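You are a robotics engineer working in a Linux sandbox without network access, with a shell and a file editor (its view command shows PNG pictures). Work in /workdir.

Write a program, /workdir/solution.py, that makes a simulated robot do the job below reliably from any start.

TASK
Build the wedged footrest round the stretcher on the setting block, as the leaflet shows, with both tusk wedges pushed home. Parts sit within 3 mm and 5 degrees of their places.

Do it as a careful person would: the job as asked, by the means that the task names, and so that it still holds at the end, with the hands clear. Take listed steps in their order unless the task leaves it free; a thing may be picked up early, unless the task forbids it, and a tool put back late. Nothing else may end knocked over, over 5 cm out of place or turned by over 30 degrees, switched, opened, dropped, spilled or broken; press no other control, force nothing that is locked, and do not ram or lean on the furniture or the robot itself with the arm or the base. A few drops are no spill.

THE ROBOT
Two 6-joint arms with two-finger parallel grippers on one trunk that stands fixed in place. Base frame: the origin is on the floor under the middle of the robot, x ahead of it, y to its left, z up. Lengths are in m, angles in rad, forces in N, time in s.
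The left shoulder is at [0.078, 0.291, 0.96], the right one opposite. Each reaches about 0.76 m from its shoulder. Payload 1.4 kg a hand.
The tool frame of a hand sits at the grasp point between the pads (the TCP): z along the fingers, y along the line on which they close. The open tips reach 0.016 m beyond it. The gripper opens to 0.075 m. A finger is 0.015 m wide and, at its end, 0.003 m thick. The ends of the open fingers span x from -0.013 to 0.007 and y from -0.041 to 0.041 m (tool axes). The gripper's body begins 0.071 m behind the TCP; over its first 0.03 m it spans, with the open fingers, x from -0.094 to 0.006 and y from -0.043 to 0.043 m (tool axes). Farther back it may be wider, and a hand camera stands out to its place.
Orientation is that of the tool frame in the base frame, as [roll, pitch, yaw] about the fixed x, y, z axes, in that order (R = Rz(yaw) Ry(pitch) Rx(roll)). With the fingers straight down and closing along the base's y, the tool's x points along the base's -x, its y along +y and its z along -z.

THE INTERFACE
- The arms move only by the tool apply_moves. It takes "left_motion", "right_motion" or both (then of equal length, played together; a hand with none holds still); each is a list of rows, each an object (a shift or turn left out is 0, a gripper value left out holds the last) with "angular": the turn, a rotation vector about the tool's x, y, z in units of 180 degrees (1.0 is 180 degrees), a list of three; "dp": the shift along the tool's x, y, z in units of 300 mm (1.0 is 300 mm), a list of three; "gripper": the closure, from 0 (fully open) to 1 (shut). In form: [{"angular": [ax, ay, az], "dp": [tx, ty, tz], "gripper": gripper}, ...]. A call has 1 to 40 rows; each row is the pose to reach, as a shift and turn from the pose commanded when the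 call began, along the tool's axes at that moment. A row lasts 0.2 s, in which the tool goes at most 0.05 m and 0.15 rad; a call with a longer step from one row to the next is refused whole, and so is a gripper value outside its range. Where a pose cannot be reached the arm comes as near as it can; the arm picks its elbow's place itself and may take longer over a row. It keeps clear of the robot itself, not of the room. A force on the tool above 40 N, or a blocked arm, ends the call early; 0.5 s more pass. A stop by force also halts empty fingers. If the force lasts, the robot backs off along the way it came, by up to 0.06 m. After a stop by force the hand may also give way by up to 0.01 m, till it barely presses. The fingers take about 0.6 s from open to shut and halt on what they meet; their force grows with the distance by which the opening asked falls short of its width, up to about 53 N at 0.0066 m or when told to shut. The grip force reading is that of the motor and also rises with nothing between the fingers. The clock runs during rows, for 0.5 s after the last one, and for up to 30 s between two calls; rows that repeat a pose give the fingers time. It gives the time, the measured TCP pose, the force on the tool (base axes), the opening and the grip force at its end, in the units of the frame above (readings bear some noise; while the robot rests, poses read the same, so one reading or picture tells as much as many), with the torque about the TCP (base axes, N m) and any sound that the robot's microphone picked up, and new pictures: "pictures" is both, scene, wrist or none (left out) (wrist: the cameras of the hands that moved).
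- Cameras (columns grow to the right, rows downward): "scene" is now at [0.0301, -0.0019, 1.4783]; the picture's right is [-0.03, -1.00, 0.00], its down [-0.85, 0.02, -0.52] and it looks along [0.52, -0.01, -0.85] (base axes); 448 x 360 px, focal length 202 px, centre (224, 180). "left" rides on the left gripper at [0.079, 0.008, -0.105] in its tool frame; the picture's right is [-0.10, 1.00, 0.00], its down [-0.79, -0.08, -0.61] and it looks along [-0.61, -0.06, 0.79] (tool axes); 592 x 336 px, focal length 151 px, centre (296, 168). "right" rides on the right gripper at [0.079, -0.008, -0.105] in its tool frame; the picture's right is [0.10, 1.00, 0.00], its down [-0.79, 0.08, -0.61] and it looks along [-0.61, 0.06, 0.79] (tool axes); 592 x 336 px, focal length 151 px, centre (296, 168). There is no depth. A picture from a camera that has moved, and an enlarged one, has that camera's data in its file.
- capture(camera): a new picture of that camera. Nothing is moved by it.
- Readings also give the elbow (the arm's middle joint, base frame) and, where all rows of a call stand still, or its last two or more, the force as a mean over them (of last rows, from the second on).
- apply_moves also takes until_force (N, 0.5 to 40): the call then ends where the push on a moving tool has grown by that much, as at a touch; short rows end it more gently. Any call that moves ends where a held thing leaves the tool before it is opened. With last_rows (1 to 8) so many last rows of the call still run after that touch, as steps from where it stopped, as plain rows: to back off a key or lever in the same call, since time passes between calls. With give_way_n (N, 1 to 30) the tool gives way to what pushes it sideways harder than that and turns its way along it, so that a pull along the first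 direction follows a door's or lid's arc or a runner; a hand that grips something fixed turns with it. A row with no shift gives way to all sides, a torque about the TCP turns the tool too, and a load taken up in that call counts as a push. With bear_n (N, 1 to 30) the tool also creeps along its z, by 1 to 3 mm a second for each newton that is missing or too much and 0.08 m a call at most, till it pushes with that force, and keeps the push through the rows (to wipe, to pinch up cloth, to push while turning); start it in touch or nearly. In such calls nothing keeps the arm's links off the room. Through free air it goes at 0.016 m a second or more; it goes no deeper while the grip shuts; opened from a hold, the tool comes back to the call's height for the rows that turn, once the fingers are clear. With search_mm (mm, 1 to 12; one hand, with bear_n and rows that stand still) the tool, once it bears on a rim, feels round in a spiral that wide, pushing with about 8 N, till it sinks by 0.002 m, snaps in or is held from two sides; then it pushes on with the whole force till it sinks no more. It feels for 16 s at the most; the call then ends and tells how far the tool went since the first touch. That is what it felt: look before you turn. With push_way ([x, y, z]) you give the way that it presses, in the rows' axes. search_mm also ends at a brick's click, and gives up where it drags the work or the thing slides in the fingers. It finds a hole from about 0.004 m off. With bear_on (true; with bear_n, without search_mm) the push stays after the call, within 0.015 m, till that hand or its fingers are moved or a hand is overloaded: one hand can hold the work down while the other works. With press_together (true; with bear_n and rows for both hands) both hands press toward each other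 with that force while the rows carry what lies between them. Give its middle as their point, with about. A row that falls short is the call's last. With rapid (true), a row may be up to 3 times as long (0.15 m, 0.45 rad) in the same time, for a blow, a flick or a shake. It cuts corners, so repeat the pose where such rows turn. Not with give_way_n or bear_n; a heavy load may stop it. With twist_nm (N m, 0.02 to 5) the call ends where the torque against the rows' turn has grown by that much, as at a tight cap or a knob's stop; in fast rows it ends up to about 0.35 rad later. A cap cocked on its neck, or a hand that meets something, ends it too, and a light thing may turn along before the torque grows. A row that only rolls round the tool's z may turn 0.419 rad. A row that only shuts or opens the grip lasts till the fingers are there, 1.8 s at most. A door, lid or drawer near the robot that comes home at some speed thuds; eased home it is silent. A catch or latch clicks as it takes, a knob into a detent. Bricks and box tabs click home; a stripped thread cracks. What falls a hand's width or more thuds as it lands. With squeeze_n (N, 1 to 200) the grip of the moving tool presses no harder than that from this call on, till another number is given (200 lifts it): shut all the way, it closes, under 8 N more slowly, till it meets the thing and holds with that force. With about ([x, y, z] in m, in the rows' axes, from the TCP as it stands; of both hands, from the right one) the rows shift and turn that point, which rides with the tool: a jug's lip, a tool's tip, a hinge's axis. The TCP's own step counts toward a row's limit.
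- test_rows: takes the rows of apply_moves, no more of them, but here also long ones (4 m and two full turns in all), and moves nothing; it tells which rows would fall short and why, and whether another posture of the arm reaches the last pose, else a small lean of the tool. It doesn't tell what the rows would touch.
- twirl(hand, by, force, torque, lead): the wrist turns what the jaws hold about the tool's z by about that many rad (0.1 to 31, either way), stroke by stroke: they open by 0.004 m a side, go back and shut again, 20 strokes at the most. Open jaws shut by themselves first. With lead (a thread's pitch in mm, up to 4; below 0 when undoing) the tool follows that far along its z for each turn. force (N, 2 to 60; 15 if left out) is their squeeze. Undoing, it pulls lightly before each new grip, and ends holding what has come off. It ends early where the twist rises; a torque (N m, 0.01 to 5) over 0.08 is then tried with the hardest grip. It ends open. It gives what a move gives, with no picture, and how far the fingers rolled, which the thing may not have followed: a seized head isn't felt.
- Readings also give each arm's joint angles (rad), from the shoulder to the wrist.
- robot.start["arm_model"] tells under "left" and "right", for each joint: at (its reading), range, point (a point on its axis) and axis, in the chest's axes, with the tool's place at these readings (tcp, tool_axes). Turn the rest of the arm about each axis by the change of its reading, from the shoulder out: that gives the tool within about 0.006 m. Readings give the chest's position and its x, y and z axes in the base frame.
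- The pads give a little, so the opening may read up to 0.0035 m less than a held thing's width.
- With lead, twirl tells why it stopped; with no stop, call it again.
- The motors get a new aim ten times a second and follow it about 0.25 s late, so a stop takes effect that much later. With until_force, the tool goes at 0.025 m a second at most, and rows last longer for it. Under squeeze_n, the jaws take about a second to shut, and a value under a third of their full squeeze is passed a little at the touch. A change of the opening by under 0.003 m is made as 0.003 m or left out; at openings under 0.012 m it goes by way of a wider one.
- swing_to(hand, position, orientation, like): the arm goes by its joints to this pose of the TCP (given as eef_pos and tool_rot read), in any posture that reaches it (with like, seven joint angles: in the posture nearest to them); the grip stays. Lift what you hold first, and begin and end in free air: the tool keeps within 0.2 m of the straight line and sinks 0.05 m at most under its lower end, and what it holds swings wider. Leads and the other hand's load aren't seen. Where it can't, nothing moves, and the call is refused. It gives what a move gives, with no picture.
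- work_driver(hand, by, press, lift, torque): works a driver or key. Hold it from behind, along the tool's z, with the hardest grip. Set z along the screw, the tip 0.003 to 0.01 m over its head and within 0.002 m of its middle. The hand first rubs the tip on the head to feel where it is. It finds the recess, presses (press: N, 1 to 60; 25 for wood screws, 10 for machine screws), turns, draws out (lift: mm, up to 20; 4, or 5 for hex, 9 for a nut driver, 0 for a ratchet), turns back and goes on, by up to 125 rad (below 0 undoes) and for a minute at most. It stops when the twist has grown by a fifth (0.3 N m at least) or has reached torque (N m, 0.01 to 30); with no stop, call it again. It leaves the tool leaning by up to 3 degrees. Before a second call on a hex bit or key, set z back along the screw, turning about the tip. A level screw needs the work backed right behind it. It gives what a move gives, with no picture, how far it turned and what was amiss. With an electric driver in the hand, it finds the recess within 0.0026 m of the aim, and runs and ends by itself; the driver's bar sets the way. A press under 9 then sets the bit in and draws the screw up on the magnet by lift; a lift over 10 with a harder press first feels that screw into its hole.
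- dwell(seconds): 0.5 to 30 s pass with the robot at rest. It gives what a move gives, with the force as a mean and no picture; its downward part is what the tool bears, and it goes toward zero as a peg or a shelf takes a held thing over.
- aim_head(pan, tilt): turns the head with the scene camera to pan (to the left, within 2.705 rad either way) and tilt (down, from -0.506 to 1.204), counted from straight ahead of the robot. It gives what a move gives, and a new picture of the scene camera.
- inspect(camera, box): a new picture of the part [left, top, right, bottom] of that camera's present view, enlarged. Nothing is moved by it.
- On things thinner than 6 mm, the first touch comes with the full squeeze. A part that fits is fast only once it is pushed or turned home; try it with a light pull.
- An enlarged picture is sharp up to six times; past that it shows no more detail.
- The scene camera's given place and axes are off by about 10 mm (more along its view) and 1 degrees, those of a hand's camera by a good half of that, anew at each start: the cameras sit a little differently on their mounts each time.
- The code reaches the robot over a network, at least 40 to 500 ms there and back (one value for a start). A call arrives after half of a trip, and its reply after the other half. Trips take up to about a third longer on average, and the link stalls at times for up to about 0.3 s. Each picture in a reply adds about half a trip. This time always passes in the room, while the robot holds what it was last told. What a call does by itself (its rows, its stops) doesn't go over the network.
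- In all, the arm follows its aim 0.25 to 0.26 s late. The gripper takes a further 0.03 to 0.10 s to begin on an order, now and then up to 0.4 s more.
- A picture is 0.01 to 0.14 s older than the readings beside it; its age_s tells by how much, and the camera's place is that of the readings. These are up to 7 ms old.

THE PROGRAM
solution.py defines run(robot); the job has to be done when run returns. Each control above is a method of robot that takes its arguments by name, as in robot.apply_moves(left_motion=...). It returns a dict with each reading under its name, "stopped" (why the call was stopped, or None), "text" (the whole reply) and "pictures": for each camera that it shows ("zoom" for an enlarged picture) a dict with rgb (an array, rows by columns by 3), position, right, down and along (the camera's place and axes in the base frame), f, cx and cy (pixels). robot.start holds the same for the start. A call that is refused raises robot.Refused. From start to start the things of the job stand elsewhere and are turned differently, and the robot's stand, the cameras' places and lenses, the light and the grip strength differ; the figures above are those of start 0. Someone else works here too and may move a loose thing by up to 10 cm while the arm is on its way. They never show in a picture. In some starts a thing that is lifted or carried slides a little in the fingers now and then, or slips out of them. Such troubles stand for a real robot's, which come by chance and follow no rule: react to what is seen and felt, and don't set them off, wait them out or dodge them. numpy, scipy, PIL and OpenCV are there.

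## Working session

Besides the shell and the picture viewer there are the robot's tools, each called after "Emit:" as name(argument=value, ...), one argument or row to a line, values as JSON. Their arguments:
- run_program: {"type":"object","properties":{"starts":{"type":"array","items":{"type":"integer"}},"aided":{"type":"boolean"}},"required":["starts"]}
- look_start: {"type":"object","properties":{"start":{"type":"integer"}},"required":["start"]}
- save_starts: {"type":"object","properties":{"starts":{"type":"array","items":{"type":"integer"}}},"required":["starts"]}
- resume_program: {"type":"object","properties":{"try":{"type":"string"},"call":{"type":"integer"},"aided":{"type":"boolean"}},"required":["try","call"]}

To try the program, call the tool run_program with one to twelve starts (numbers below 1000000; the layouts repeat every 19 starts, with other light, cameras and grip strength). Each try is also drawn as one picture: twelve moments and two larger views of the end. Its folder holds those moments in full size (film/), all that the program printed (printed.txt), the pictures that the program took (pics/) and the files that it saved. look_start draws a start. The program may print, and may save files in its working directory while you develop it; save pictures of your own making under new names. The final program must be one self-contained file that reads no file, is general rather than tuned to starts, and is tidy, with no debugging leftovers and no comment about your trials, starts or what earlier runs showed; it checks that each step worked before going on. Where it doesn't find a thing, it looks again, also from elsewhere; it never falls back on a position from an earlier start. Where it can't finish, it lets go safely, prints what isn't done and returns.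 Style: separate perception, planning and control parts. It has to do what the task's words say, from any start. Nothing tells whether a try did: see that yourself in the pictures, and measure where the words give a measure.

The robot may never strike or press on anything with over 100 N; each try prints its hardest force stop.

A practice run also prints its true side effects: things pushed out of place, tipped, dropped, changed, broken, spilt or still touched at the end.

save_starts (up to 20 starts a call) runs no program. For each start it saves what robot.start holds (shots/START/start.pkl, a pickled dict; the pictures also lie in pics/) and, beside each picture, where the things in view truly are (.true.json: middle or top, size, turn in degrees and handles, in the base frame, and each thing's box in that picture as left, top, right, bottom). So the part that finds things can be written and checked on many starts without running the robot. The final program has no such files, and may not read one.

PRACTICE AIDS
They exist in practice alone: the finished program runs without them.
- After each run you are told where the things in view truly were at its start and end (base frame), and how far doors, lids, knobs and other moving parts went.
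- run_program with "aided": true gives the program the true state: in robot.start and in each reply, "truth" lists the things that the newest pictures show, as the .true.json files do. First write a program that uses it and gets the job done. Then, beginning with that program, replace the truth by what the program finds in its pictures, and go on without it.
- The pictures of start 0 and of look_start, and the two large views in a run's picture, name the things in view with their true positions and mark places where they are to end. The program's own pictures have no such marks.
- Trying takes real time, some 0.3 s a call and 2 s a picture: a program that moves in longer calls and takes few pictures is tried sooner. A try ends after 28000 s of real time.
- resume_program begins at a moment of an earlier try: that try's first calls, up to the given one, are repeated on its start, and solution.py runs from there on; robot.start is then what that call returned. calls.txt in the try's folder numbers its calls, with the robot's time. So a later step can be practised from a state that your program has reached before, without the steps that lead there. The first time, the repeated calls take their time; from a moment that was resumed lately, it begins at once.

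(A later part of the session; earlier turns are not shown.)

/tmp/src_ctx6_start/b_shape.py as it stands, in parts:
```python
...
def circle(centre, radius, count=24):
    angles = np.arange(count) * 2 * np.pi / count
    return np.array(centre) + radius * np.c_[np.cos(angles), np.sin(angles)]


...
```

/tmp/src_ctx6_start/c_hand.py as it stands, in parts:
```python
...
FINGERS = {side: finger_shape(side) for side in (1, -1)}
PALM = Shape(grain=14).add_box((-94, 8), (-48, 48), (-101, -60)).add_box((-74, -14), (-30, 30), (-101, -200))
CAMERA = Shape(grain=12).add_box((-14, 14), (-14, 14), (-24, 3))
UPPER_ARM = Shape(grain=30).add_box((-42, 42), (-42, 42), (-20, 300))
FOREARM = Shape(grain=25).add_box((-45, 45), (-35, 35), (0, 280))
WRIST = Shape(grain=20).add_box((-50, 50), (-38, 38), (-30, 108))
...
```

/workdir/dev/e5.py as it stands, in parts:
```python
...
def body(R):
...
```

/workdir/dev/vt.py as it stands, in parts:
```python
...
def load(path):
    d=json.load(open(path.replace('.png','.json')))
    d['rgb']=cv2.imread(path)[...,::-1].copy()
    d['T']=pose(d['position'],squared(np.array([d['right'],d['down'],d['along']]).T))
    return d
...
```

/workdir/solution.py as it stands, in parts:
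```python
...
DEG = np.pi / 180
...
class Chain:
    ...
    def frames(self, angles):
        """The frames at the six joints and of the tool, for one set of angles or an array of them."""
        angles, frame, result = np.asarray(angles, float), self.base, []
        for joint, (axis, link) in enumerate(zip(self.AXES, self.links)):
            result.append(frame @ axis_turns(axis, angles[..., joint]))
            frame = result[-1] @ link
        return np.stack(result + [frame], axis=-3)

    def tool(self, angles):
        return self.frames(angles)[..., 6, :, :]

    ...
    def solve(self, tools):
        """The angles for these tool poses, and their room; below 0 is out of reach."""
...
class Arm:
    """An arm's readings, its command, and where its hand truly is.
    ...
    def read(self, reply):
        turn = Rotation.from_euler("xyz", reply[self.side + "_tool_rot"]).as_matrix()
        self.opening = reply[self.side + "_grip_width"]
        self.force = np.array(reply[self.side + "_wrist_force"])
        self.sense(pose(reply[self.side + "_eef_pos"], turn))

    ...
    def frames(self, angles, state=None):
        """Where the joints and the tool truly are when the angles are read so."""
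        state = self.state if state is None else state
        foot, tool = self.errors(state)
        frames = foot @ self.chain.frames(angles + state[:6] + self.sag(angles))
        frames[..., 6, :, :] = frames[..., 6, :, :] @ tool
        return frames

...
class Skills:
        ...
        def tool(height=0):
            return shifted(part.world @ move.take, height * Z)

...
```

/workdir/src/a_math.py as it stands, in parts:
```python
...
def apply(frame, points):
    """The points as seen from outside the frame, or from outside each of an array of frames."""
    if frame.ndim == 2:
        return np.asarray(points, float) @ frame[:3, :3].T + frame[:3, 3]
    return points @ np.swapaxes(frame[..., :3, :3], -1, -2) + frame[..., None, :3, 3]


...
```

```bash
cd /workdir; cat > dev/t27.py <<'E'
import pickle,re
exec(open('/workdir/solution.py').read())
L=pickle.load(open('runs/018_start0/log.pkl','rb'))
st=pickle.load(open('shots/0/start.pkl','rb'))
arms={s:Arm(st,s) for s in ('left','right')}
o=pickle.load(open('runs/018_start0/body.pkl','rb'))
D=[]
for s,t,x in o:
    a=arms[s]
    if 'joint 6' in x: continue
    n=int(re.findall(r'\(row (\d+)',x)[0])-1 if 'short' in x else len(t)
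    ang=a.chain.solve(t)[0]
    D.append((s,ang,n))
if __name__=='__main__':
  for s,ang,n in sorted(D,key=lambda d:(abs(arms[d[0]].chain.tool(d[1][0])[1,3]))):
    a=arms[s]
    if n==len(ang): continue
    F=a.chain.frames(ang[n]); t=F[6]
    print(s[0],n,'tcp',np.round(t[:3,3]*1e3),'wrist',np.round(F[4,:3,3]*1e3),'j3',np.round(F[3,:3,3]*1e3),'ang',np.round(ang[n]/DEG),'tilt',round(np.arctan2(-t[2,0],-t[2,2])/DEG))
E
python3 dev/t27.py | awk 'NR%2==0' | cut -c1-200
```

```text
r 21 tcp [272.  -1. 760.] wrist [248. -20. 929.] j3 [232. -44. 997.] ang [ 56.  29. 112.  16.   7.  16.] tilt 25
l 25 tcp [240.  -5. 760.] wrist [238.  -3. 932.] j3 [ 228.   14. 1003.] ang [-60.  31. 105.  28.  -3.  -9.] tilt 16
l 30 tcp [200.  12. 860.] wrist [ 200.   18. 1032.] j3 [ 191.   36. 1103.] ang [-64.  11. 106.  47.   7.  25.] tilt 17
l 27 tcp [224. -20. 800.] wrist [213.  13. 969.] j3 [ 198.   42. 1035.] ang [-62.  20. 114.  20.   4.   9.] tilt 26
l 28 tcp [216. -23. 800.] wrist [238.  41. 958.] j3 [ 220.   67. 1025.] ang [-56.  20. 117.  18.  30.  47.] tilt 38
r 24 tcp [248.  24. 770.] wrist [244.  20. 942.] j3 [ 234.    2. 1013.] ang [ 60.  33. 100.  32.   4.  14.] tilt 17
l 19 tcp [288.  30. 800.] wrist [250.  51. 966.] j3 [ 229.   78. 1032.] ang [-53.  18. 117.  18. -12. -22.] tilt 29
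r 30 tcp [200. -37. 860.] wrist [ 209.   -4. 1029.] j3 [ 207.   -8. 1103.] ang [ 63.  17.  98.  61.  -1. -11.] tilt 4
r 30 tcp [200. -42. 860.] wrist [ 193.  -61. 1031.] j3 [ 179.  -85. 1100.] ang [ 61.   2. 118.  39.  -3.  -7.] tilt 22
r 30 tcp [200.  49. 860.] wrist [ 231.  -39. 1005.] j3 [ 208.  -73. 1066.] ang [ 57.  11. 116.  19. -36. -41.] tilt 48
r 32 tcp [184.  57. 860.] wrist [ 119.   92. 1015.] j3 [ 122.  113. 1086.] ang [ 81.  37.  72.  87.  38. 116.] tilt 40
r 29 tcp [208. -57. 800.] wrist [ 246. -141.  945.] j3 [ 241. -145. 1019.] ang [ 41.  13. 128.  33. -17. 107.] tilt -17
l 26 tcp [232.  63. 800.] wrist [232.  62. 972.] j3 [ 226.   71. 1045.] ang [-54.  16. 115.  40.  12.  56.] tilt 15
l 28 tcp [216.  67. 770.] wrist [247.  11. 930.] j3 [ 252.    3. 1003.] ang [-57.  35.  99.  54.  -0.   4.] tilt -7
r 31 tcp [192.  71. 860.] wrist [ 192.   71. 1032.] j3 [ 187.   56. 1104.] ang [70. 28. 83. 56.  7. 28.] tilt 15
r 28 tcp [216. -74. 770.] wrist [247.  -7. 925.] j3 [254.   4. 998.] ang [57. 37. 97. 57.  1. -7.] tilt -11
r 27 tcp [224.  76. 800.] wrist [224.  33. 967.] j3 [ 210.    4. 1033.] ang [ 64.  28. 102.  24. -13. -23.] tilt 29
r 30 tcp [200. -86. 860.] wrist [ 193.  -72. 1031.] j3 [ 190.  -78. 1105.] ang [ 60.   3. 115.  56.  -8. -55.] tilt 10
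r 16 tcp [312. -96. 770.] wrist [ 225. -117.  917.] j3 [ 193. -153.  973.] ang [ 48.  20. 140. -20.  24.  25.] tilt 46
l 33 tcp [176. 101. 760.] wrist [258. 134. 908.] j3 [266. 127. 981.] ang [-40.  26. 122.  39.  14. -61.] tilt -16
r 31 tcp [ 192. -114.  760.] wrist [ 266. -191.  895.] j3 [ 274. -187.  968.] ang [ 28.  26. 129.  32. -23.  73.] tilt -24
l 31 tcp [192. 129. 860.] wrist [ 144.  179. 1017.] j3 [ 118.  216. 1076.] ang [-55. -34. 148.  28.  -6.  -7.] tilt 39
l 16 tcp [312. 135. 760.] wrist [225. 142. 908.] j3 [192. 173. 966.] ang [-44.  20. 143. -22. -27. -30.] tilt 45
r 15 tcp [ 320. -145.  860.] wrist [ 217. -146.  998.] j3 [ 181. -181. 1052.] ang [ 44.  -8. 140.   5.  33.  31.] tilt 52
l 20 tcp [280. 151. 760.] wrist [283. 150. 932.] j3 [ 269.  159. 1004.] ang [-34.  19. 126.  22.  -3. -14.] tilt 14
r 27 tcp [ 224. -156.  760.] wrist [ 225. -263.  895.] j3 [ 206. -267.  966.] ang [ 13.  17. 151.  -3. -51. -71.] tilt 53
r 18 tcp [ 296. -161.  770.] wrist [ 272. -155.  940.] j3 [ 256. -167. 1012.] ang [ 34.  15. 129.  20.  17.  46.] tilt 23
r 17 tcp [ 304. -167.  860.] wrist [ 204. -167. 1000.] j3 [ 168. -200. 1055.] ang [ 43. -15. 144.   9.  32.  31.] tilt 50
r 25 tcp [ 240. -172.  980.] wrist [ 147. -220. 1117.] j3 [ 105. -259. 1163.] ang [ 42. -52. 133.  48.  12.   9.] tilt 52
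l 32 tcp [184. 184. 770.] wrist [232. 203. 934.] j3 [ 234.  202. 1008.] ang [-29.  10. 138.  34.   2. -51.] tilt -3
l 30 tcp [200. 188. 860.] wrist [ 215.  283. 1003.] j3 [ 219.  283. 1076.] ang [ -6. -16. 139.  60.  49.  94.] tilt 49
l 30 tcp [200. 196. 760.] wrist [265. 275. 898.] j3 [281. 273. 971.] ang [ -7.  23. 134.  35.  18. -55.] tilt -22
r 33 tcp [ 176. -204.  800.] wrist [ 257. -226.  950.] j3 [ 271. -220. 1023.] ang [ 21.  10. 131.  50.  -8.  35.] tilt -14
l 25 tcp [240. 215. 770.] wrist [224. 238. 940.] j3 [ 200.  247. 1009.] ang [-21.  -0. 149.  11.  14.  32.] tilt 24
r 28 tcp [ 216. -219.  800.] wrist [ 216. -219.  972.] j3 [ 200. -227. 1044.] ang [ 27.  -9. 144.  32.   7.  27.] tilt 15
l 39 tcp [128. 226. 980.] wrist [ 103.  169. 1140.] j3 [ 105.  163. 1214.] ang [-72. -29. 114. 100.  -4.  41.] tilt -7
l 26 tcp [232. 228. 800.] wrist [216. 261. 968.] j3 [ 193.  267. 1038.] ang [-14. -13. 148.  27.  20.  46.] tilt 27
l 34 tcp [168. 235. 860.] wrist [ 231.  240. 1020.] j3 [ 238.  237. 1094.] ang [-19. -11. 131.  66.   3. -24.] tilt -7
l 37 tcp [144. 239. 980.] wrist [ 163.  258. 1150.] j3 [ 160.  259. 1224.] ang [-22. -37. 115. 100.  -6. -67.] tilt 6
l 21 tcp [272. 244. 760.] wrist [290. 243. 931.] j3 [ 279.  246. 1004.] ang [-14.  15. 132.  24.  -2. -11.] tilt 9
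l 17 tcp [304. 246. 770.] wrist [241. 214. 927.] j3 [211. 228. 993.] ang [-25.   9. 146.  -1. -30. -45.] tilt 39
r 31 tcp [ 192. -250.  920.] wrist [ 101. -213. 1061.] j3 [  99. -218. 1135.] ang [ 65. -43. 137.  82.  50.  85.] tilt 50
l 32 tcp [184. 260. 860.] wrist [ 247.  221. 1015.] j3 [ 260.  216. 1088.] ang [-23.  -3. 126.  68.  -2.   9.] tilt -11
r 27 tcp [ 224. -264.  760.] wrist [ 227. -330.  919.] j3 [ 229. -330.  993.] ang [-10.   9. 145.  27.  -7.  77.] tilt -8
l 25 tcp [240. 271. 980.] wrist [ 172.  280. 1138.] j3 [ 127.  288. 1196.] ang [-10. -48. 124.  66.  -1.  -2.] tilt 38
r 31 tcp [ 192. -280.  860.] wrist [ 143. -234. 1018.] j3 [ 136. -240. 1092.] ang [ 38. -38. 146.  66.  37.  79.] tilt 38
r 31 tcp [ 192. -292.  860.] wrist [ 173. -274. 1030.] j3 [ 156. -278. 1102.] ang [ 13. -39. 144.  62.  19.  53.] tilt 23
r 27 tcp [ 224. -296.  770.] wrist [ 209. -216.  922.] j3 [ 227. -206.  993.] ang [ 29.  13. 141.  43.  40. 114.] tilt 43
r 32 tcp [ 184. -299.  860.] wrist [ 143. -269. 1024.] j3 [ 121. -277. 1094.] ang [ 21. -51. 148.  64.  26.  53.] tilt 32
l 20 tcp [280. 302. 920.] wrist [ 197.  309. 1071.] j3 [ 147.  306. 1125.] ang [  4. -44. 140.  41.   6.   6.] tilt 44
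l 30 tcp [200. 305. 860.] wrist [ 203.  321. 1031.] j3 [ 199.  321. 1105.] ang [  8. -25. 137.  65.  -9. -70.] tilt 9
l 27 tcp [224. 307. 760.] wrist [222. 299. 932.] j3 [ 215.  299. 1006.] ang [ -0.   2. 148.  25. -17. -72.] tilt 18
r 37 tcp [ 144. -308.  980.] wrist [ 163. -325. 1150.] j3 [ 156. -323. 1224.] ang [-14. -39. 116.  98.   3.  28.] tilt 6
l 31 tcp [192. 311. 760.] wrist [240. 343. 922.] j3 [246. 344. 996.] ang [ 13.  12. 140.  32.   2. -20.] tilt -5
l 27 tcp [224. 313. 770.] wrist [224. 308. 942.] j3 [ 223.  308. 1016.] ang [  3.   0. 145.  34. -16. -88.] tilt 16
l 29 tcp [208. 328. 770.] wrist [232. 348. 939.] j3 [ 227.  347. 1013.] ang [ 16.   3. 143.  29.  -2. -24.] tilt 4
r 33 tcp [ 176. -336.  770.] wrist [ 235. -339.  931.] j3 [ 242. -341. 1005.] ang [-13.   8. 141.  36.   1.  -9.] tilt -5
r 36 tcp [ 152. -339.  760.] wrist [ 250. -341.  901.] j3 [ 275. -346.  971.] ang [-12.  23. 135.  42.   4. -10.] tilt -20
r 20 tcp [ 280. -346.  770.] wrist [ 235. -301.  930.] j3 [ 201. -300.  995.] ang [ -0.   3. 152.  -2.  25.  39.] tilt 37
r 25 tcp [ 240. -350.  860.] wrist [ 215. -332. 1029.] j3 [ 186. -326. 1097.] ang [-12. -28. 141.  44.  10.  21.] tilt 25
r 31 tcp [ 192. -358.  860.] wrist [ 249. -421. 1010.] j3 [ 264. -431. 1082.] ang [-33.   3. 121.  70.  -4.  15.] tilt -15
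r 31 tcp [ 192. -374.  860.] wrist [ 114. -431. 1002.] j3 [ 121. -450. 1074.] ang [ -68.  -15.  139.   71.  -47. -111.] tilt 49
r 17 tcp [ 304. -378.  800.] wrist [ 258. -359.  964.] j3 [ 220. -348. 1027.] ang [-17.  -2. 144.   7.   3.   5.] tilt 32
r 29 tcp [ 208. -383.  860.] wrist [ 181. -474. 1003.] j3 [ 189. -486. 1076.] ang [-55.   1. 125.  66. -15.  50.] tilt -19
l 22 tcp [264. 383. 770.] wrist [265. 384. 942.] j3 [ 248.  377. 1014.] ang [ 22.   9. 137.  21.  -3. -13.] tilt 14
r 25 tcp [ 240. -385.  920.] wrist [ 206. -365. 1087.] j3 [ 175. -351. 1153.] ang [-24. -33. 130.  56.   3.   6.] tilt 28
l 29 tcp [208. 387. 760.] wrist [254. 462. 908.] j3 [269. 474. 980.] ang [ 40.  27. 121.  46.   5. -18.] tilt -16
r 28 tcp [ 216. -390.  800.] wrist [ 219. -315.  955.] j3 [ 216. -314. 1029.] ang [ -5.  -5. 146.  37.  41.  86.] tilt 41
l 31 tcp [192. 393. 770.] wrist [251. 439. 925.] j3 [263. 447. 998.] ang [ 36.  20. 126.  44.   0.  -2.] tilt -11
l 31 tcp [192. 402. 860.] wrist [ 249.  460. 1011.] j3 [ 262.  471. 1083.] ang [ 40.   7. 116.  70.   1.  -5.] tilt -13
l 35 tcp [160. 406. 920.] wrist [ 172.  427. 1090.] j3 [ 166.  421. 1164.] ang [ 49. -24. 123.  75.  -1. -12.] tilt 7
r 15 tcp [ 320. -408.  860.] wrist [ 209. -406.  992.] j3 [ 163. -374. 1040.] ang [-36. -17. 150.  -3. -28. -22.] tilt 55
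l 27 tcp [224. 414. 760.] wrist [205. 508. 902.] j3 [215. 523. 974.] ang [ 55.  28. 122.  44.  14. -45.] tilt -19
r 26 tcp [ 232. -420.  770.] wrist [ 239. -400.  941.] j3 [ 234. -397. 1014.] ang [-29.   8. 137.  30.  22.  79.] tilt 22
r 35 tcp [ 160. -429.  760.] wrist [ 201. -464.  923.] j3 [ 204. -467.  997.] ang [-49.  16. 134.  34.   1.  -9.] tilt -3
r 33 tcp [ 176. -435.  800.] wrist [ 169. -435.  972.] j3 [ 159. -422. 1044.] ang [-51.  -9. 144.  33. -12. -45.] tilt 17
r 30 tcp [ 200. -440.  860.] wrist [ 203. -427. 1032.] j3 [ 194. -419. 1105.] ang [-42. -15. 131.  54.  17.  59.] tilt 19
r 25 tcp [ 240. -449.  760.] wrist [ 226. -421.  929.] j3 [ 203. -404.  997.] ang [-36.   9. 144.   5.  12.  26.] tilt 26
r 37 tcp [ 144. -457.  760.] wrist [ 204. -480.  919.] j3 [ 209. -486.  993.] ang [-51.  20. 129.  37.   4. -30.] tilt -7
r 37 tcp [ 144. -469.  770.] wrist [ 167. -487.  939.] j3 [ 164. -482. 1013.] ang [-60.  10. 135.  30.  -2. -22.] tilt 5
l 38 tcp [136. 473. 860.] wrist [ 134.  447. 1030.] j3 [ 122.  423. 1099.] ang [ 63. -26. 139.  45.  -9. -22.] tilt 24
r 18 tcp [ 296. -475.  770.] wrist [ 226. -427.  920.] j3 [ 185. -395.  973.] ang [-37.  15. 149. -28.  -2.  -2.] tilt 44
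l 34 tcp [168. 479. 860.] wrist [ 142.  402. 1011.] j3 [ 111.  364. 1067.] ang [ 51. -41. 152.  27. -13. -15.] tilt 43
r 31 tcp [ 192. -486.  770.] wrist [ 223. -437.  932.] j3 [ 223. -436. 1006.] ang [-40.  12. 135.  32.   5. -98.] tilt -5
r 26 tcp [ 232. -499.  760.] wrist [ 249. -518.  930.] j3 [ 244. -512. 1004.] ang [-49.  24. 118.  32.  -0.  -2.] tilt 6
l 33 tcp [176. 509. 800.] wrist [220. 455. 957.] j3 [ 220.  455. 1032.] ang [ 44.   8. 131.  40.  -9.  94.] tilt -9
l 29 tcp [208. 538. 800.] wrist [194. 465. 955.] j3 [ 166.  430. 1014.] ang [ 51.   2. 145.  -3. -18. -23.] tilt 41
l 32 tcp [184. 553. 800.] wrist [180. 474. 952.] j3 [ 154.  436. 1011.] ang [ 55.   2. 145.  -6. -21. -24.] tilt 42
```

```bash
cd /workdir; cat > dev/t28.py <<'E'
exec(open('/workdir/dev/t27.py').read().split("if __name__")[0])
def pts(a,ang):
    F=a.chain.frames(ang)
    d={'palm':apply(F[:,6],PALM.skin),'cam':apply(F[:,6],apply(a.given_mount,CAMERA.skin)),'fing':apply(F[:,6],np.vstack([sh.skin+s*0.0375*Y for s,sh in FINGERS.items()])),'wrist':apply(F[:,3],WRIST.skin),'fore':apply(F[:,2],FOREARM.skin),'upper':apply(F[:,1],UPPER_ARM.skin)}
    return d,F
# picture: swept region of ok poses vs first failing poses, in top view by height bands
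okp={k:[] for k in 'palm cam fing wrist'.split()}; bad=[]
for s,ang,n in D:
    a=arms[s]; d,F=pts(a,ang); m=np.array([1,a.sign,1])
    for k in okp:
        if n: okp[k].append((d[k][max(0,n-3):n]*m).reshape(-1,3))
    if n<len(ang): bad.append({k:d[k][n]*m for k in okp})
okp={k:np.vstack(v) for k,v in okp.items()}
ims=[]
for k in okp:
    row=[]
    for z0,z1 in ((0.7,0.82),(0.82,0.88),(0.88,0.94),(0.94,1.0),(1.0,1.06),(1.06,1.2)):
        im=np.full((360,230,3),255,np.uint8)
        def px(p): return np.c_[(p[:,0]+0.05)*500,(p[:,1]+0.1)*500].astype(int)
        for b in bad:
            p=b[k]; p=p[(p[:,2]>z0)&(p[:,2]<z1)]
            for u,v in px(p):
                if 0<=u<230 and 0<=v<360: im[v,u]=(0,0,255)
        p=okp[k]; p=p[(p[:,2]>z0)&(p[:,2]<z1)]; q=px(p); q=q[(q[:,0]>=0)&(q[:,0]<230)&(q[:,1]>=0)&(q[:,1]<360)]; im[q[:,1],q[:,0]]=(0,160,0)
        for x in (0,0.1,0.2): cv2.line(im,(int((x+.05)*500),0),(int((x+.05)*500),359),(200,200,200))
        for y in (0,0.1,0.2,0.3,0.4,0.5): cv2.line(im,(0,int((y+.1)*500)),(229,int((y+.1)*500)),(200,200,200))
        cv2.circle(im,(64,195),3,(255,0,0),-1); cv2.putText(im,f'{k} {z0}',(2,12),0,0.45,(0,0,0))
        row.append(im)
    ims.append(np.hstack(row))
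cv2.imwrite('v/body.png',np.vstack(ims))
E
python3 dev/t28.py && ls -la v/body.png
```

```text
-rw-r--r-- 1 agent agent 564561 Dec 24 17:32 v/body.png
```

View /workdir/v/body.png

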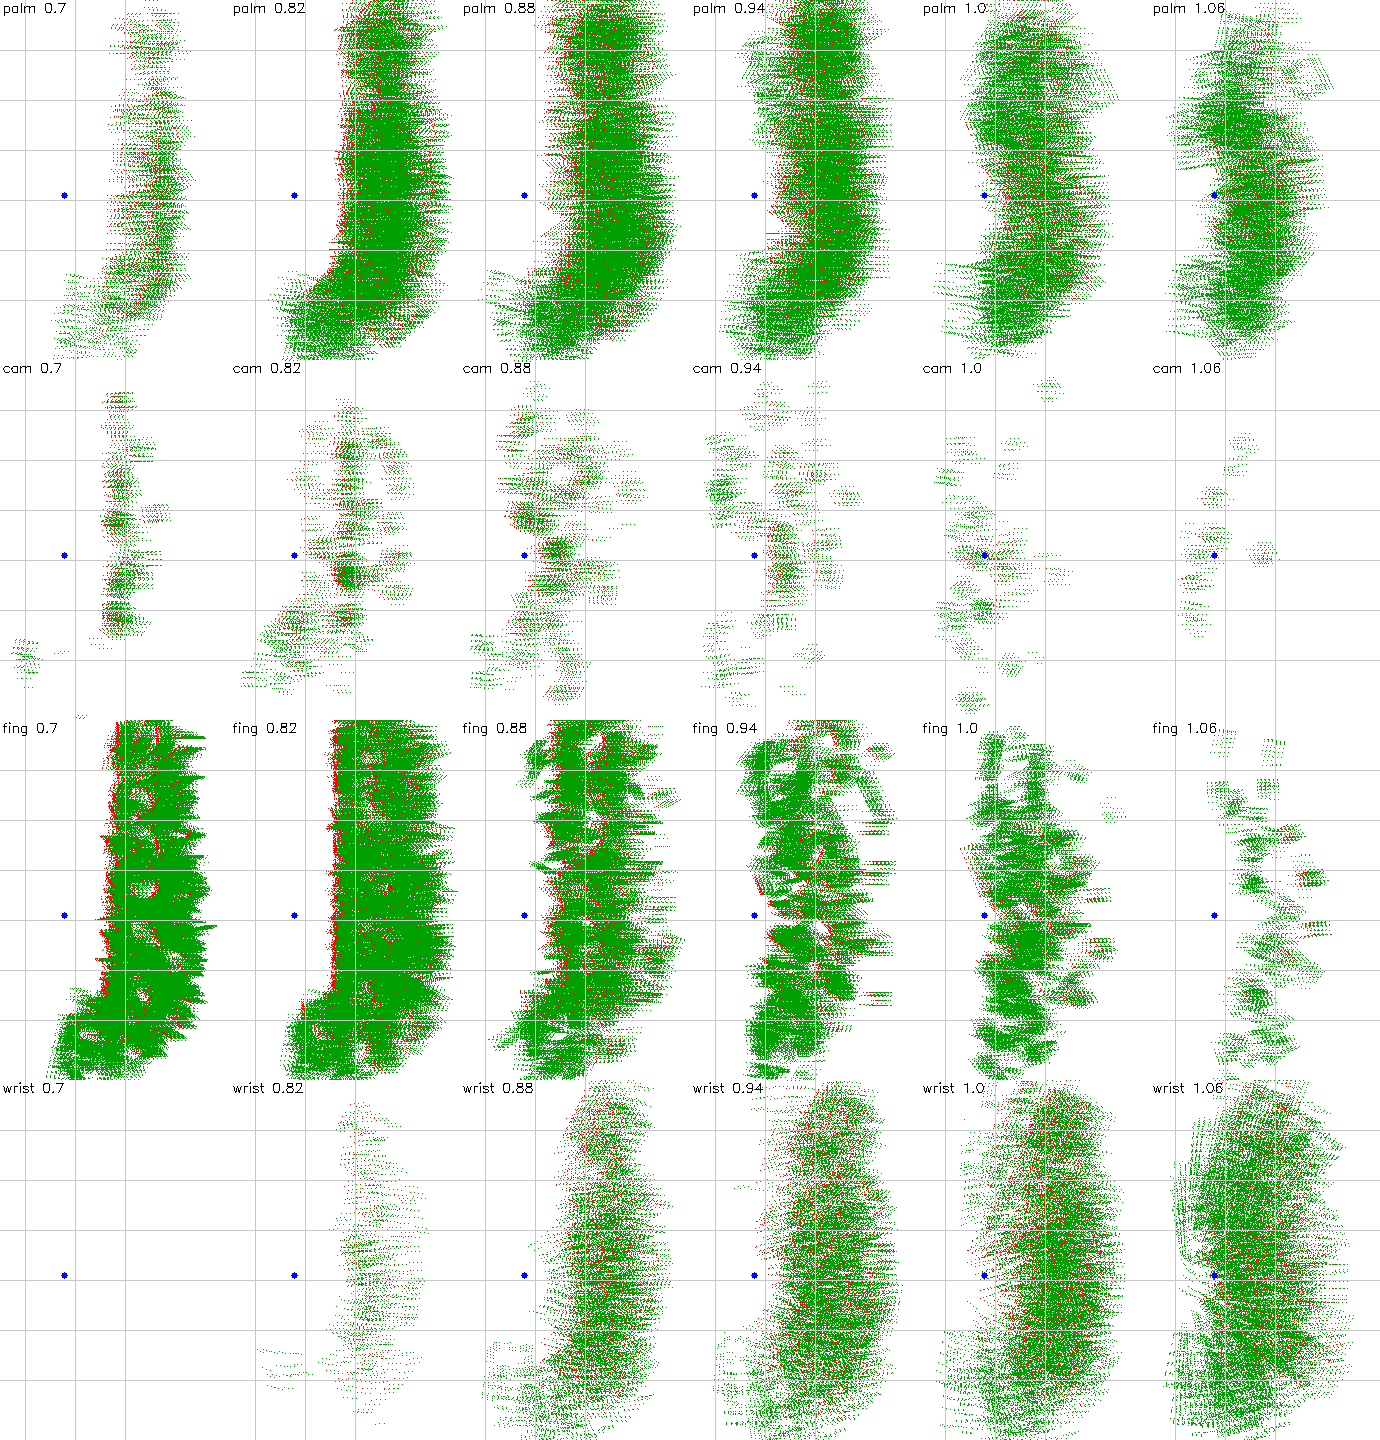

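```bash
cd /workdir; cat > dev/t29.py <<'E'
exec(open('/workdir/dev/t27.py').read().split("if __name__")[0])
from scipy.optimize import differential_evolution
def pts(a,ang):
    F=a.chain.frames(ang); m=np.array([1,a.sign,1])
    d={'palm':apply(F[:,6],PALM.skin),'cam':apply(F[:,6],apply(a.given_mount,CAMERA.skin)),'fing':apply(F[:,6],np.vstack([sh.skin[::3]+s*0.0375*Y for s,sh in FINGERS.items()])),'wrist':apply(F[:,3],WRIST.skin)}
    return {k:(v*m).astype(np.float32) for k,v in d.items()},F
def seg(p,a,b):
    t=np.clip(((p-a[:,None])*(b-a)[:,None]).sum(-1)/((b-a)**2).sum(-1)[:,None],0,1); return np.linalg.norm(p-a[:,None]-t[...,None]*(b-a)[:,None],axis=-1)
R=[]
for s,ang,n in D:
    a=arms[s]; d,F=pts(a,ang); m=np.array([1,a.sign,1])
    r={}
    for k,p in d.items():
        def box(x0,z0,y0):
            q=np.stack([p[...,0]-x0,p[...,1]-y0,p[...,2]-z0],-1); return (np.linalg.norm(np.maximum(q,0),axis=-1)+np.minimum(q.max(-1),0)).min(1)
        r['beam',k]=box(0.14,0.86,0.42)
        r['sh',k]=seg(p,np.tile([0.078,0.291,0.85],(len(p),1)),np.tile([0.078,0.291,0.96],(len(p),1))).min(1)
        r['up',k]=seg(p,F[:,1,:3,3]*m,F[:,2,:3,3]*m).min(1)
    R.append((r,n,len(ang),F))
for key in R[0][0]:
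    okmin=np.array([r[key][:n].min() for r,n,N,F in R if n]); bad=np.array([r[key][n] for r,n,N,F in R if n<N])
    print(key,'ok lowest',np.round(np.sort(okmin)[[0,1,2,4,8,16,32]]*1e3),'bad',np.round(np.sort(bad)[[0,2,4,8,16,32,64,100]]*1e3))
pickle.dump(R,open('/tmp/R.pkl','wb'))
E
python3 dev/t29.py
```

```text
('beam', 'palm') ok lowest [15. 18. 22. 23. 25. 31. 35.] bad [11. 15. 16. 21. 24. 28. 36. 56.]
('sh', 'palm') ok lowest [ 34.  39.  43.  54.  65.  84. 100.] bad [ 27.  38.  47.  59.  89.  98. 117. 149.]
('up', 'palm') ok lowest [36. 41. 45. 52. 63. 77. 99.] bad [ 30.  39.  46.  58.  81. 106. 125. 149.]
('beam', 'cam') ok lowest [-10.  -5.  -5.  -4.   0.   6.  17.] bad [-10.  -5.  -4.   0.   7.  14.  18.  44.]
('sh', 'cam') ok lowest [21. 32. 32. 36. 40. 49. 64.] bad [ 13.  25.  32.  34.  45.  61.  99. 134.]
('up', 'cam') ok lowest [29. 29. 32. 37. 43. 50. 63.] bad [ 27.  32.  35.  39.  49.  69. 126. 162.]
('beam', 'fing') ok lowest [ 8. 18. 18. 18. 20. 21. 24.] bad [ 0. 10. 11. 13. 15. 16. 19. 28.]
('sh', 'fing') ok lowest [46. 48. 49. 51. 54. 67. 93.] bad [ 38.  41.  45.  49.  78.  95. 127. 163.]
('up', 'fing') ok lowest [48. 49. 50. 52. 57. 73. 98.] bad [ 42.  45.  47.  63.  82. 130. 156. 195.]
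('beam', 'wrist') ok lowest [ 7. 19. 21. 30. 40. 42. 51.] bad [27. 33. 33. 35. 40. 49. 63. 84.]
('sh', 'wrist') ok lowest [44. 44. 48. 50. 52. 71. 94.] bad [ 37.  45.  60.  66.  81.  94. 118. 145.]
('up', 'wrist') ok lowest [44. 44. 44. 47. 54. 67. 88.] bad [ 37.  44.  54.  61.  72.  88. 111. 130.]
```

```bash
cd /workdir; python3 - <<'E'
import pickle,numpy as np
np.set_printoptions(precision=0,suppress=True,linewidth=200)
R=pickle.load(open('/tmp/R.pkl','rb'))
def cl(r,t): return np.min([r['beam','fing']-t[0],r['beam','palm']-t[0],r['beam','cam']-t[1],r['beam','wrist']-t[0]]+[r[a,b]-t[2] for a in('sh','up') for b in ('fing','palm','cam','wrist')],axis=0)
for t in ((.02,.02,.05),(.024,.024,.055),(.028,.028,.06),(.032,.032,.06)):
    late=[];early=[]
    for r,n,N,F in R:
        c=cl(r,t); p=int(np.argmax(c<0)) if (c<0).any() else N
        (late if p>n else early).append(abs(p-n))
    print(t,'late',sorted(late),'early mean',np.mean(early),np.percentile(early,[50,90,100]))
t=(.024,.024,.055)
for r,n,N,F in R:
    c=cl(r,t); p=int(np.argmax(c<0)) if (c<0).any() else N
    if p>n: print(p-n,np.round(c[n]*1e3),F[n,6,:3,3]*1e3,'z',F[n,6,:3,2]*100,'x',F[n,6,:3,0]*100,{k:int(v[n]*1e3) for k,v in r.items() if v[n]<0.075})
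E
```

```text
(0.02, 0.02, 0.05) late [1, 1, 1, 1, 1, 1, 1, 1, 1, 1, 1, 1, 1, 1, 1, 1, 1, 1, 1, 1, 1, 1] early mean 1.5714285714285714 [ 0.  7. 18.]
(0.024, 0.024, 0.055) late [1, 1] early mean 1.9721115537848606 [ 1.  7. 18.]
(0.028, 0.028, 0.06) late [] early mean 2.486166007905138 [ 1.  8. 19.]
(0.032, 0.032, 0.06) late [] early mean 2.9486166007905137 [ 2.  9. 19.]
1 0.0 [ 320. -408.  860.] z [ 82.  -1. -57.] x [-57.   1. -82.] {('beam', 'cam'): 24, ('up', 'wrist'): 74}
1 2.0 [ 232. -420.  770.] z [-12. -36. -93.] x [ 30.  88. -38.] {('beam', 'palm'): 39, ('beam', 'fing'): 25, ('beam', 'wrist'): 58}
```

```bash
cd /workdir; python3 - <<'E'
import pickle,numpy as np
np.set_printoptions(precision=0,suppress=True,linewidth=200)
R=pickle.load(open('/tmp/R.pkl','rb'))
def cl(r,t): return np.min([r['beam','fing']-t[0],r['beam','palm']-t[0],r['beam','cam']-t[1]]+[r[a,b]-t[2] for a in('sh',) for b in ('fing','palm','cam')],axis=0)
t=(.028,.028,.055)
e=[]
for r,n,N,F in R:
    c=cl(r,t); p=int(np.argmax(c<0)) if (c<0).any() else N
    if p>n: print(p-n,np.round(c[n]*1e3),F[n,6,:3,3]*1e3,'z',F[n,6,:3,2]*100,'x',F[n,6,:3,0]*100,{k:int(v[n]*1e3) for k,v in r.items() if v[n]<0.075})
    if n-p>6: print('   early',n-p,N-n,F[p,6,:3,3]*1e3,'z',F[p,6,:3,2]*100,'x',F[p,6,:3,0]*100,{k:int(v[p:n].min()*1e3) for k,v in r.items() if v[p:n].min()<(0.028 if k[0]=='beam' else 0.055)})
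E
```

```text
5 1.0 [ 160. -386.  980.] z [ 35. -36. -87.] x [-61.  61. -50.] {('sh', 'cam'): 55, ('up', 'cam'): 29}
   early 12 0 [ 216. -516.  760.] z [   1.   -3. -100.] x [-30.  95.  -3.] {('beam', 'cam'): 2}
   early 9 12 [ 288. -219.  800.] z [ 26.  -0. -97.] x [-97.   1. -26.] {('beam', 'cam'): 7, ('sh', 'cam'): 51}
   early 15 7 [ 296. -435.  800.] z [ 30.  -3. -95.] x [-95.   8. -30.] {('beam', 'palm'): 18, ('beam', 'cam'): 2, ('beam', 'fing'): 18}
   early 13 1 [ 232. -471.  760.] z [  -2.    3. -100.] x [-58.  82.   3.] {('beam', 'cam'): -3}
   early 10 10 [280. 179. 800.] z [ 23.   7. -97.] x [-92. -30. -24.] {('beam', 'cam'): 8, ('beam', 'fing'): 26}
   early 10 5 [ 240. -447.  760.] z [  -6.    0. -100.] x [-100.    0.    6.] {('beam', 'palm'): 23, ('beam', 'cam'): 20, ('beam', 'fing'): 21}
   early 8 2 [ 256. -374.  860.] z [ 61.  45. -66.] x [-53. -39. -76.] {('beam', 'cam'): 25, ('beam', 'fing'): 19}
2 6.0 [160. 406. 920.] z [  6.  10. -99.] x [-48. -87. -12.] {('sh', 'cam'): 60, ('up', 'cam'): 32, ('beam', 'fing'): 43}
   early 12 0 [ 216. -514.  770.] z [ 71. -23. -67.] x [-64.  21. -74.] {('beam', 'palm'): 23, ('beam', 'fing'): 18, ('beam', 'wrist'): 21}
2 7.0 [ 208. -463.  920.] z [ 32. -54. -78.] x [-40.  67. -63.] {('sh', 'cam'): 61, ('up', 'cam'): 48}
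   early 8 15 [ 320. -263.  860.] z [ 74.   2. -67.] x [-67.  -1. -74.] {('beam', 'cam'): -4, ('sh', 'cam'): 31, ('sh', 'wrist'): 48, ('up', 'wrist'): 47}
   early 7 0 [176. 507. 760.] z [   0.   -3. -100.] x [ 17. -99.   3.] {('beam', 'cam'): 0}
1 2.0 [ 144. -308.  980.] z [  8.  -7. -99.] x [-75.  66. -11.] {('up', 'cam'): 55, ('sh', 'fing'): 57, ('up', 'fing'): 46}
   early 12 3 [ 240. -457.  760.] z [-12.   4. -99.] x [-93.  35.  13.] {('beam', 'palm'): 24, ('beam', 'cam'): 5, ('beam', 'fing'): 17}
   early 8 7 [ 240. -336.  770.] z [  -9.    1. -100.] x [-99.   6.   9.] {('beam', 'cam'): 11, ('sh', 'cam'): 35}
   early 9 10 [272.  -5. 770.] z [ 13.  -6. -99.] x [-90.  41. -14.] {('beam', 'cam'): -10, ('beam', 'fing'): 25}
1 22.0 [ 128. -353.  980.] z [ 26. -21. -94.] x [-73.  59. -34.] {('up', 'cam'): 27, ('up', 'fing'): 72}
   early 18 0 [264. 530. 800.] z [ 27.  29. -92.] x [-63. -67. -40.] {('beam', 'cam'): 4}
   early 19 0 [ 272. -511.  770.] z [ 23. -15. -96.] x [-81.  52. -27.] {('beam', 'cam'): 13, ('beam', 'fing'): 24}
   early 15 3 [ 264. -469.  770.] z [   7.   -5. -100.] x [-79.  61.  -9.] {('beam', 'palm'): 24, ('beam', 'cam'): -4, ('beam', 'fing'): 25}
   early 9 9 [264.   0. 860.] z [ 45.  45. -77.] x [-54. -55. -64.] {('beam', 'cam'): 14, ('beam', 'fing'): 23}
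   early 8 6 [232. 479. 860.] z [ 22.  65. -73.] x [-23. -69. -68.] {('beam', 'cam'): 6}
   early 15 1 [304.  57. 860.] z [ 57. -31. -76.] x [-67.  36. -65.] {('beam', 'cam'): 12, ('beam', 'fing'): 21}
   early 13 6 [272. 436. 770.] z [   9.    2. -100.] x [-96. -26.  -9.] {('beam', 'palm'): 22, ('beam', 'cam'): -5}
   early 8 8 [248. 246. 770.] z [  -3.    1. -100.] x [-94.  34.   3.] {('beam', 'cam'): 5, ('sh', 'cam'): 20, ('beam', 'fing'): 23}
   early 12 3 [288. 227. 860.] z [ 48.  46. -75.] x [-54. -52. -67.] {('beam', 'cam'): 10, ('beam', 'fing'): 22}
   early 8 8 [248. 184. 770.] z [  -5.   -2. -100.] x [-93. -38.   5.] {('beam', 'cam'): 7, ('beam', 'fing'): 23}
   early 8 5 [224. 301. 920.] z [ 29.  19. -94.] x [-78. -52. -34.] {('sh', 'palm'): 54, ('up', 'palm'): 48, ('sh', 'cam'): 38, ('up', 'cam'): 42, ('sh', 'fing'): 53, ('up', 'fing'): 48}
   early 9 9 [264. 129. 860.] z [ 43. -45. -78.] x [-54.  56. -62.] {('beam', 'cam'): 17, ('sh', 'cam'): 48, ('beam', 'fing'): 23}
   early 11 5 [ 248. -429.  760.] z [  -5.    4. -100.] x [-76.  65.   6.] {('beam', 'palm'): 22, ('beam', 'cam'): -1}
   early 7 4 [ 208. -339.  760.] z [-34.   1. -94.] x [-94.   2.  34.] {('beam', 'cam'): 17, ('sh', 'cam'): 47, ('beam', 'fing'): 8}
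   early 10 8 [ 272. -280.  860.] z [ 45. -42. -79.] x [-58.  54. -61.] {('sh', 'palm'): 45, ('up', 'palm'): 51, ('beam', 'cam'): 18, ('beam', 'fing'): 24, ('sh', 'fing'): 46, ('sh', 'wrist'): 51, ('up', 'wrist'): 50}
```

```bash
cd /workdir; cat > dev/t30.py <<'E'
exec(open('/workdir/dev/t29.py').read().split("R=[]")[0])
S=[]
for s,ang,n in D:
    a=arms[s]; lo=max(0,n-14); hi=min(len(ang),n+2); d,F=pts(a,ang[lo:hi]); m=np.array([1,a.sign,1])
    P=np.concatenate([d['fing'][:,::2],d['palm'][:,::4],d['cam']],1)
    up=np.minimum(seg(P,F[:,1,:3,3]*m,F[:,2,:3,3]*m).min(1),seg(P,np.tile([0.078,0.291,0.85],(len(P),1)),np.tile([0.078,0.291,0.96],(len(P),1))).min(1))
    S.append((P,up,n-lo,n<len(ang)))
def ev(x0,z0,y0,mg,r,show=False):
    late=[];early=[]
    for P,up,n,b in S:
        q=np.stack([P[...,0]-x0,P[...,1]-y0,P[...,2]-z0],-1).max(-1).min(1)
        c=np.minimum(q,up-r); p=int(np.argmax(c<0)) if (c<0).any() else len(c)
        if b and p>n: late.append(p-n)
        else: early.append(max(0,n-p))
    return len(late),round(np.mean(early),2)
for x0 in (0.165,0.172):
  for z0 in (0.83,0.84,0.85,0.86,0.87):
    print(x0,z0,[ev(x0,z0,y0,0,r) for y0 in (0.42,0.44,0.46) for r in (0.05,0.06)])
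E
python3 dev/t30.py
```

```text
0.165 0.83 [(75, np.float64(0.75)), (68, np.float64(1.23)), (67, np.float64(0.8)), (60, np.float64(1.26)), (63, np.float64(0.96)), (56, np.float64(1.41))]
0.165 0.84 [(68, np.float64(0.75)), (61, np.float64(1.21)), (60, np.float64(0.8)), (53, np.float64(1.25)), (56, np.float64(1.03)), (49, np.float64(1.46))]
0.165 0.85 [(38, np.float64(0.72)), (35, np.float64(1.14)), (26, np.float64(0.75)), (23, np.float64(1.16)), (23, np.float64(0.97)), (20, np.float64(1.36))]
0.165 0.86 [(25, np.float64(0.99)), (22, np.float64(1.37)), (13, np.float64(1.2)), (10, np.float64(1.56)), (12, np.float64(1.39)), (9, np.float64(1.75))]
0.165 0.87 [(17, np.float64(1.3)), (16, np.float64(1.65)), (5, np.float64(1.52)), (4, np.float64(1.86)), (5, np.float64(1.69)), (4, np.float64(2.02))]
0.172 0.83 [(68, np.float64(1.05)), (61, np.float64(1.5)), (62, np.float64(1.14)), (55, np.float64(1.57)), (61, np.float64(1.33)), (54, np.float64(1.75))]
0.172 0.84 [(54, np.float64(1.04)), (47, np.float64(1.45)), (48, np.float64(1.12)), (41, np.float64(1.52)), (47, np.float64(1.36)), (40, np.float64(1.76))]
0.172 0.85 [(17, np.float64(1.05)), (15, np.float64(1.42)), (8, np.float64(1.12)), (6, np.float64(1.47)), (8, np.float64(1.33)), (6, np.float64(1.69))]
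0.172 0.86 [(12, np.float64(1.37)), (10, np.float64(1.72)), (5, np.float64(1.64)), (3, np.float64(1.98)), (4, np.float64(1.82)), (2, np.float64(2.16))]
0.172 0.87 [(8, np.float64(1.75)), (8, np.float64(2.08)), (1, np.float64(2.03)), (1, np.float64(2.35)), (1, np.float64(2.17)), (1, np.float64(2.49))]
```

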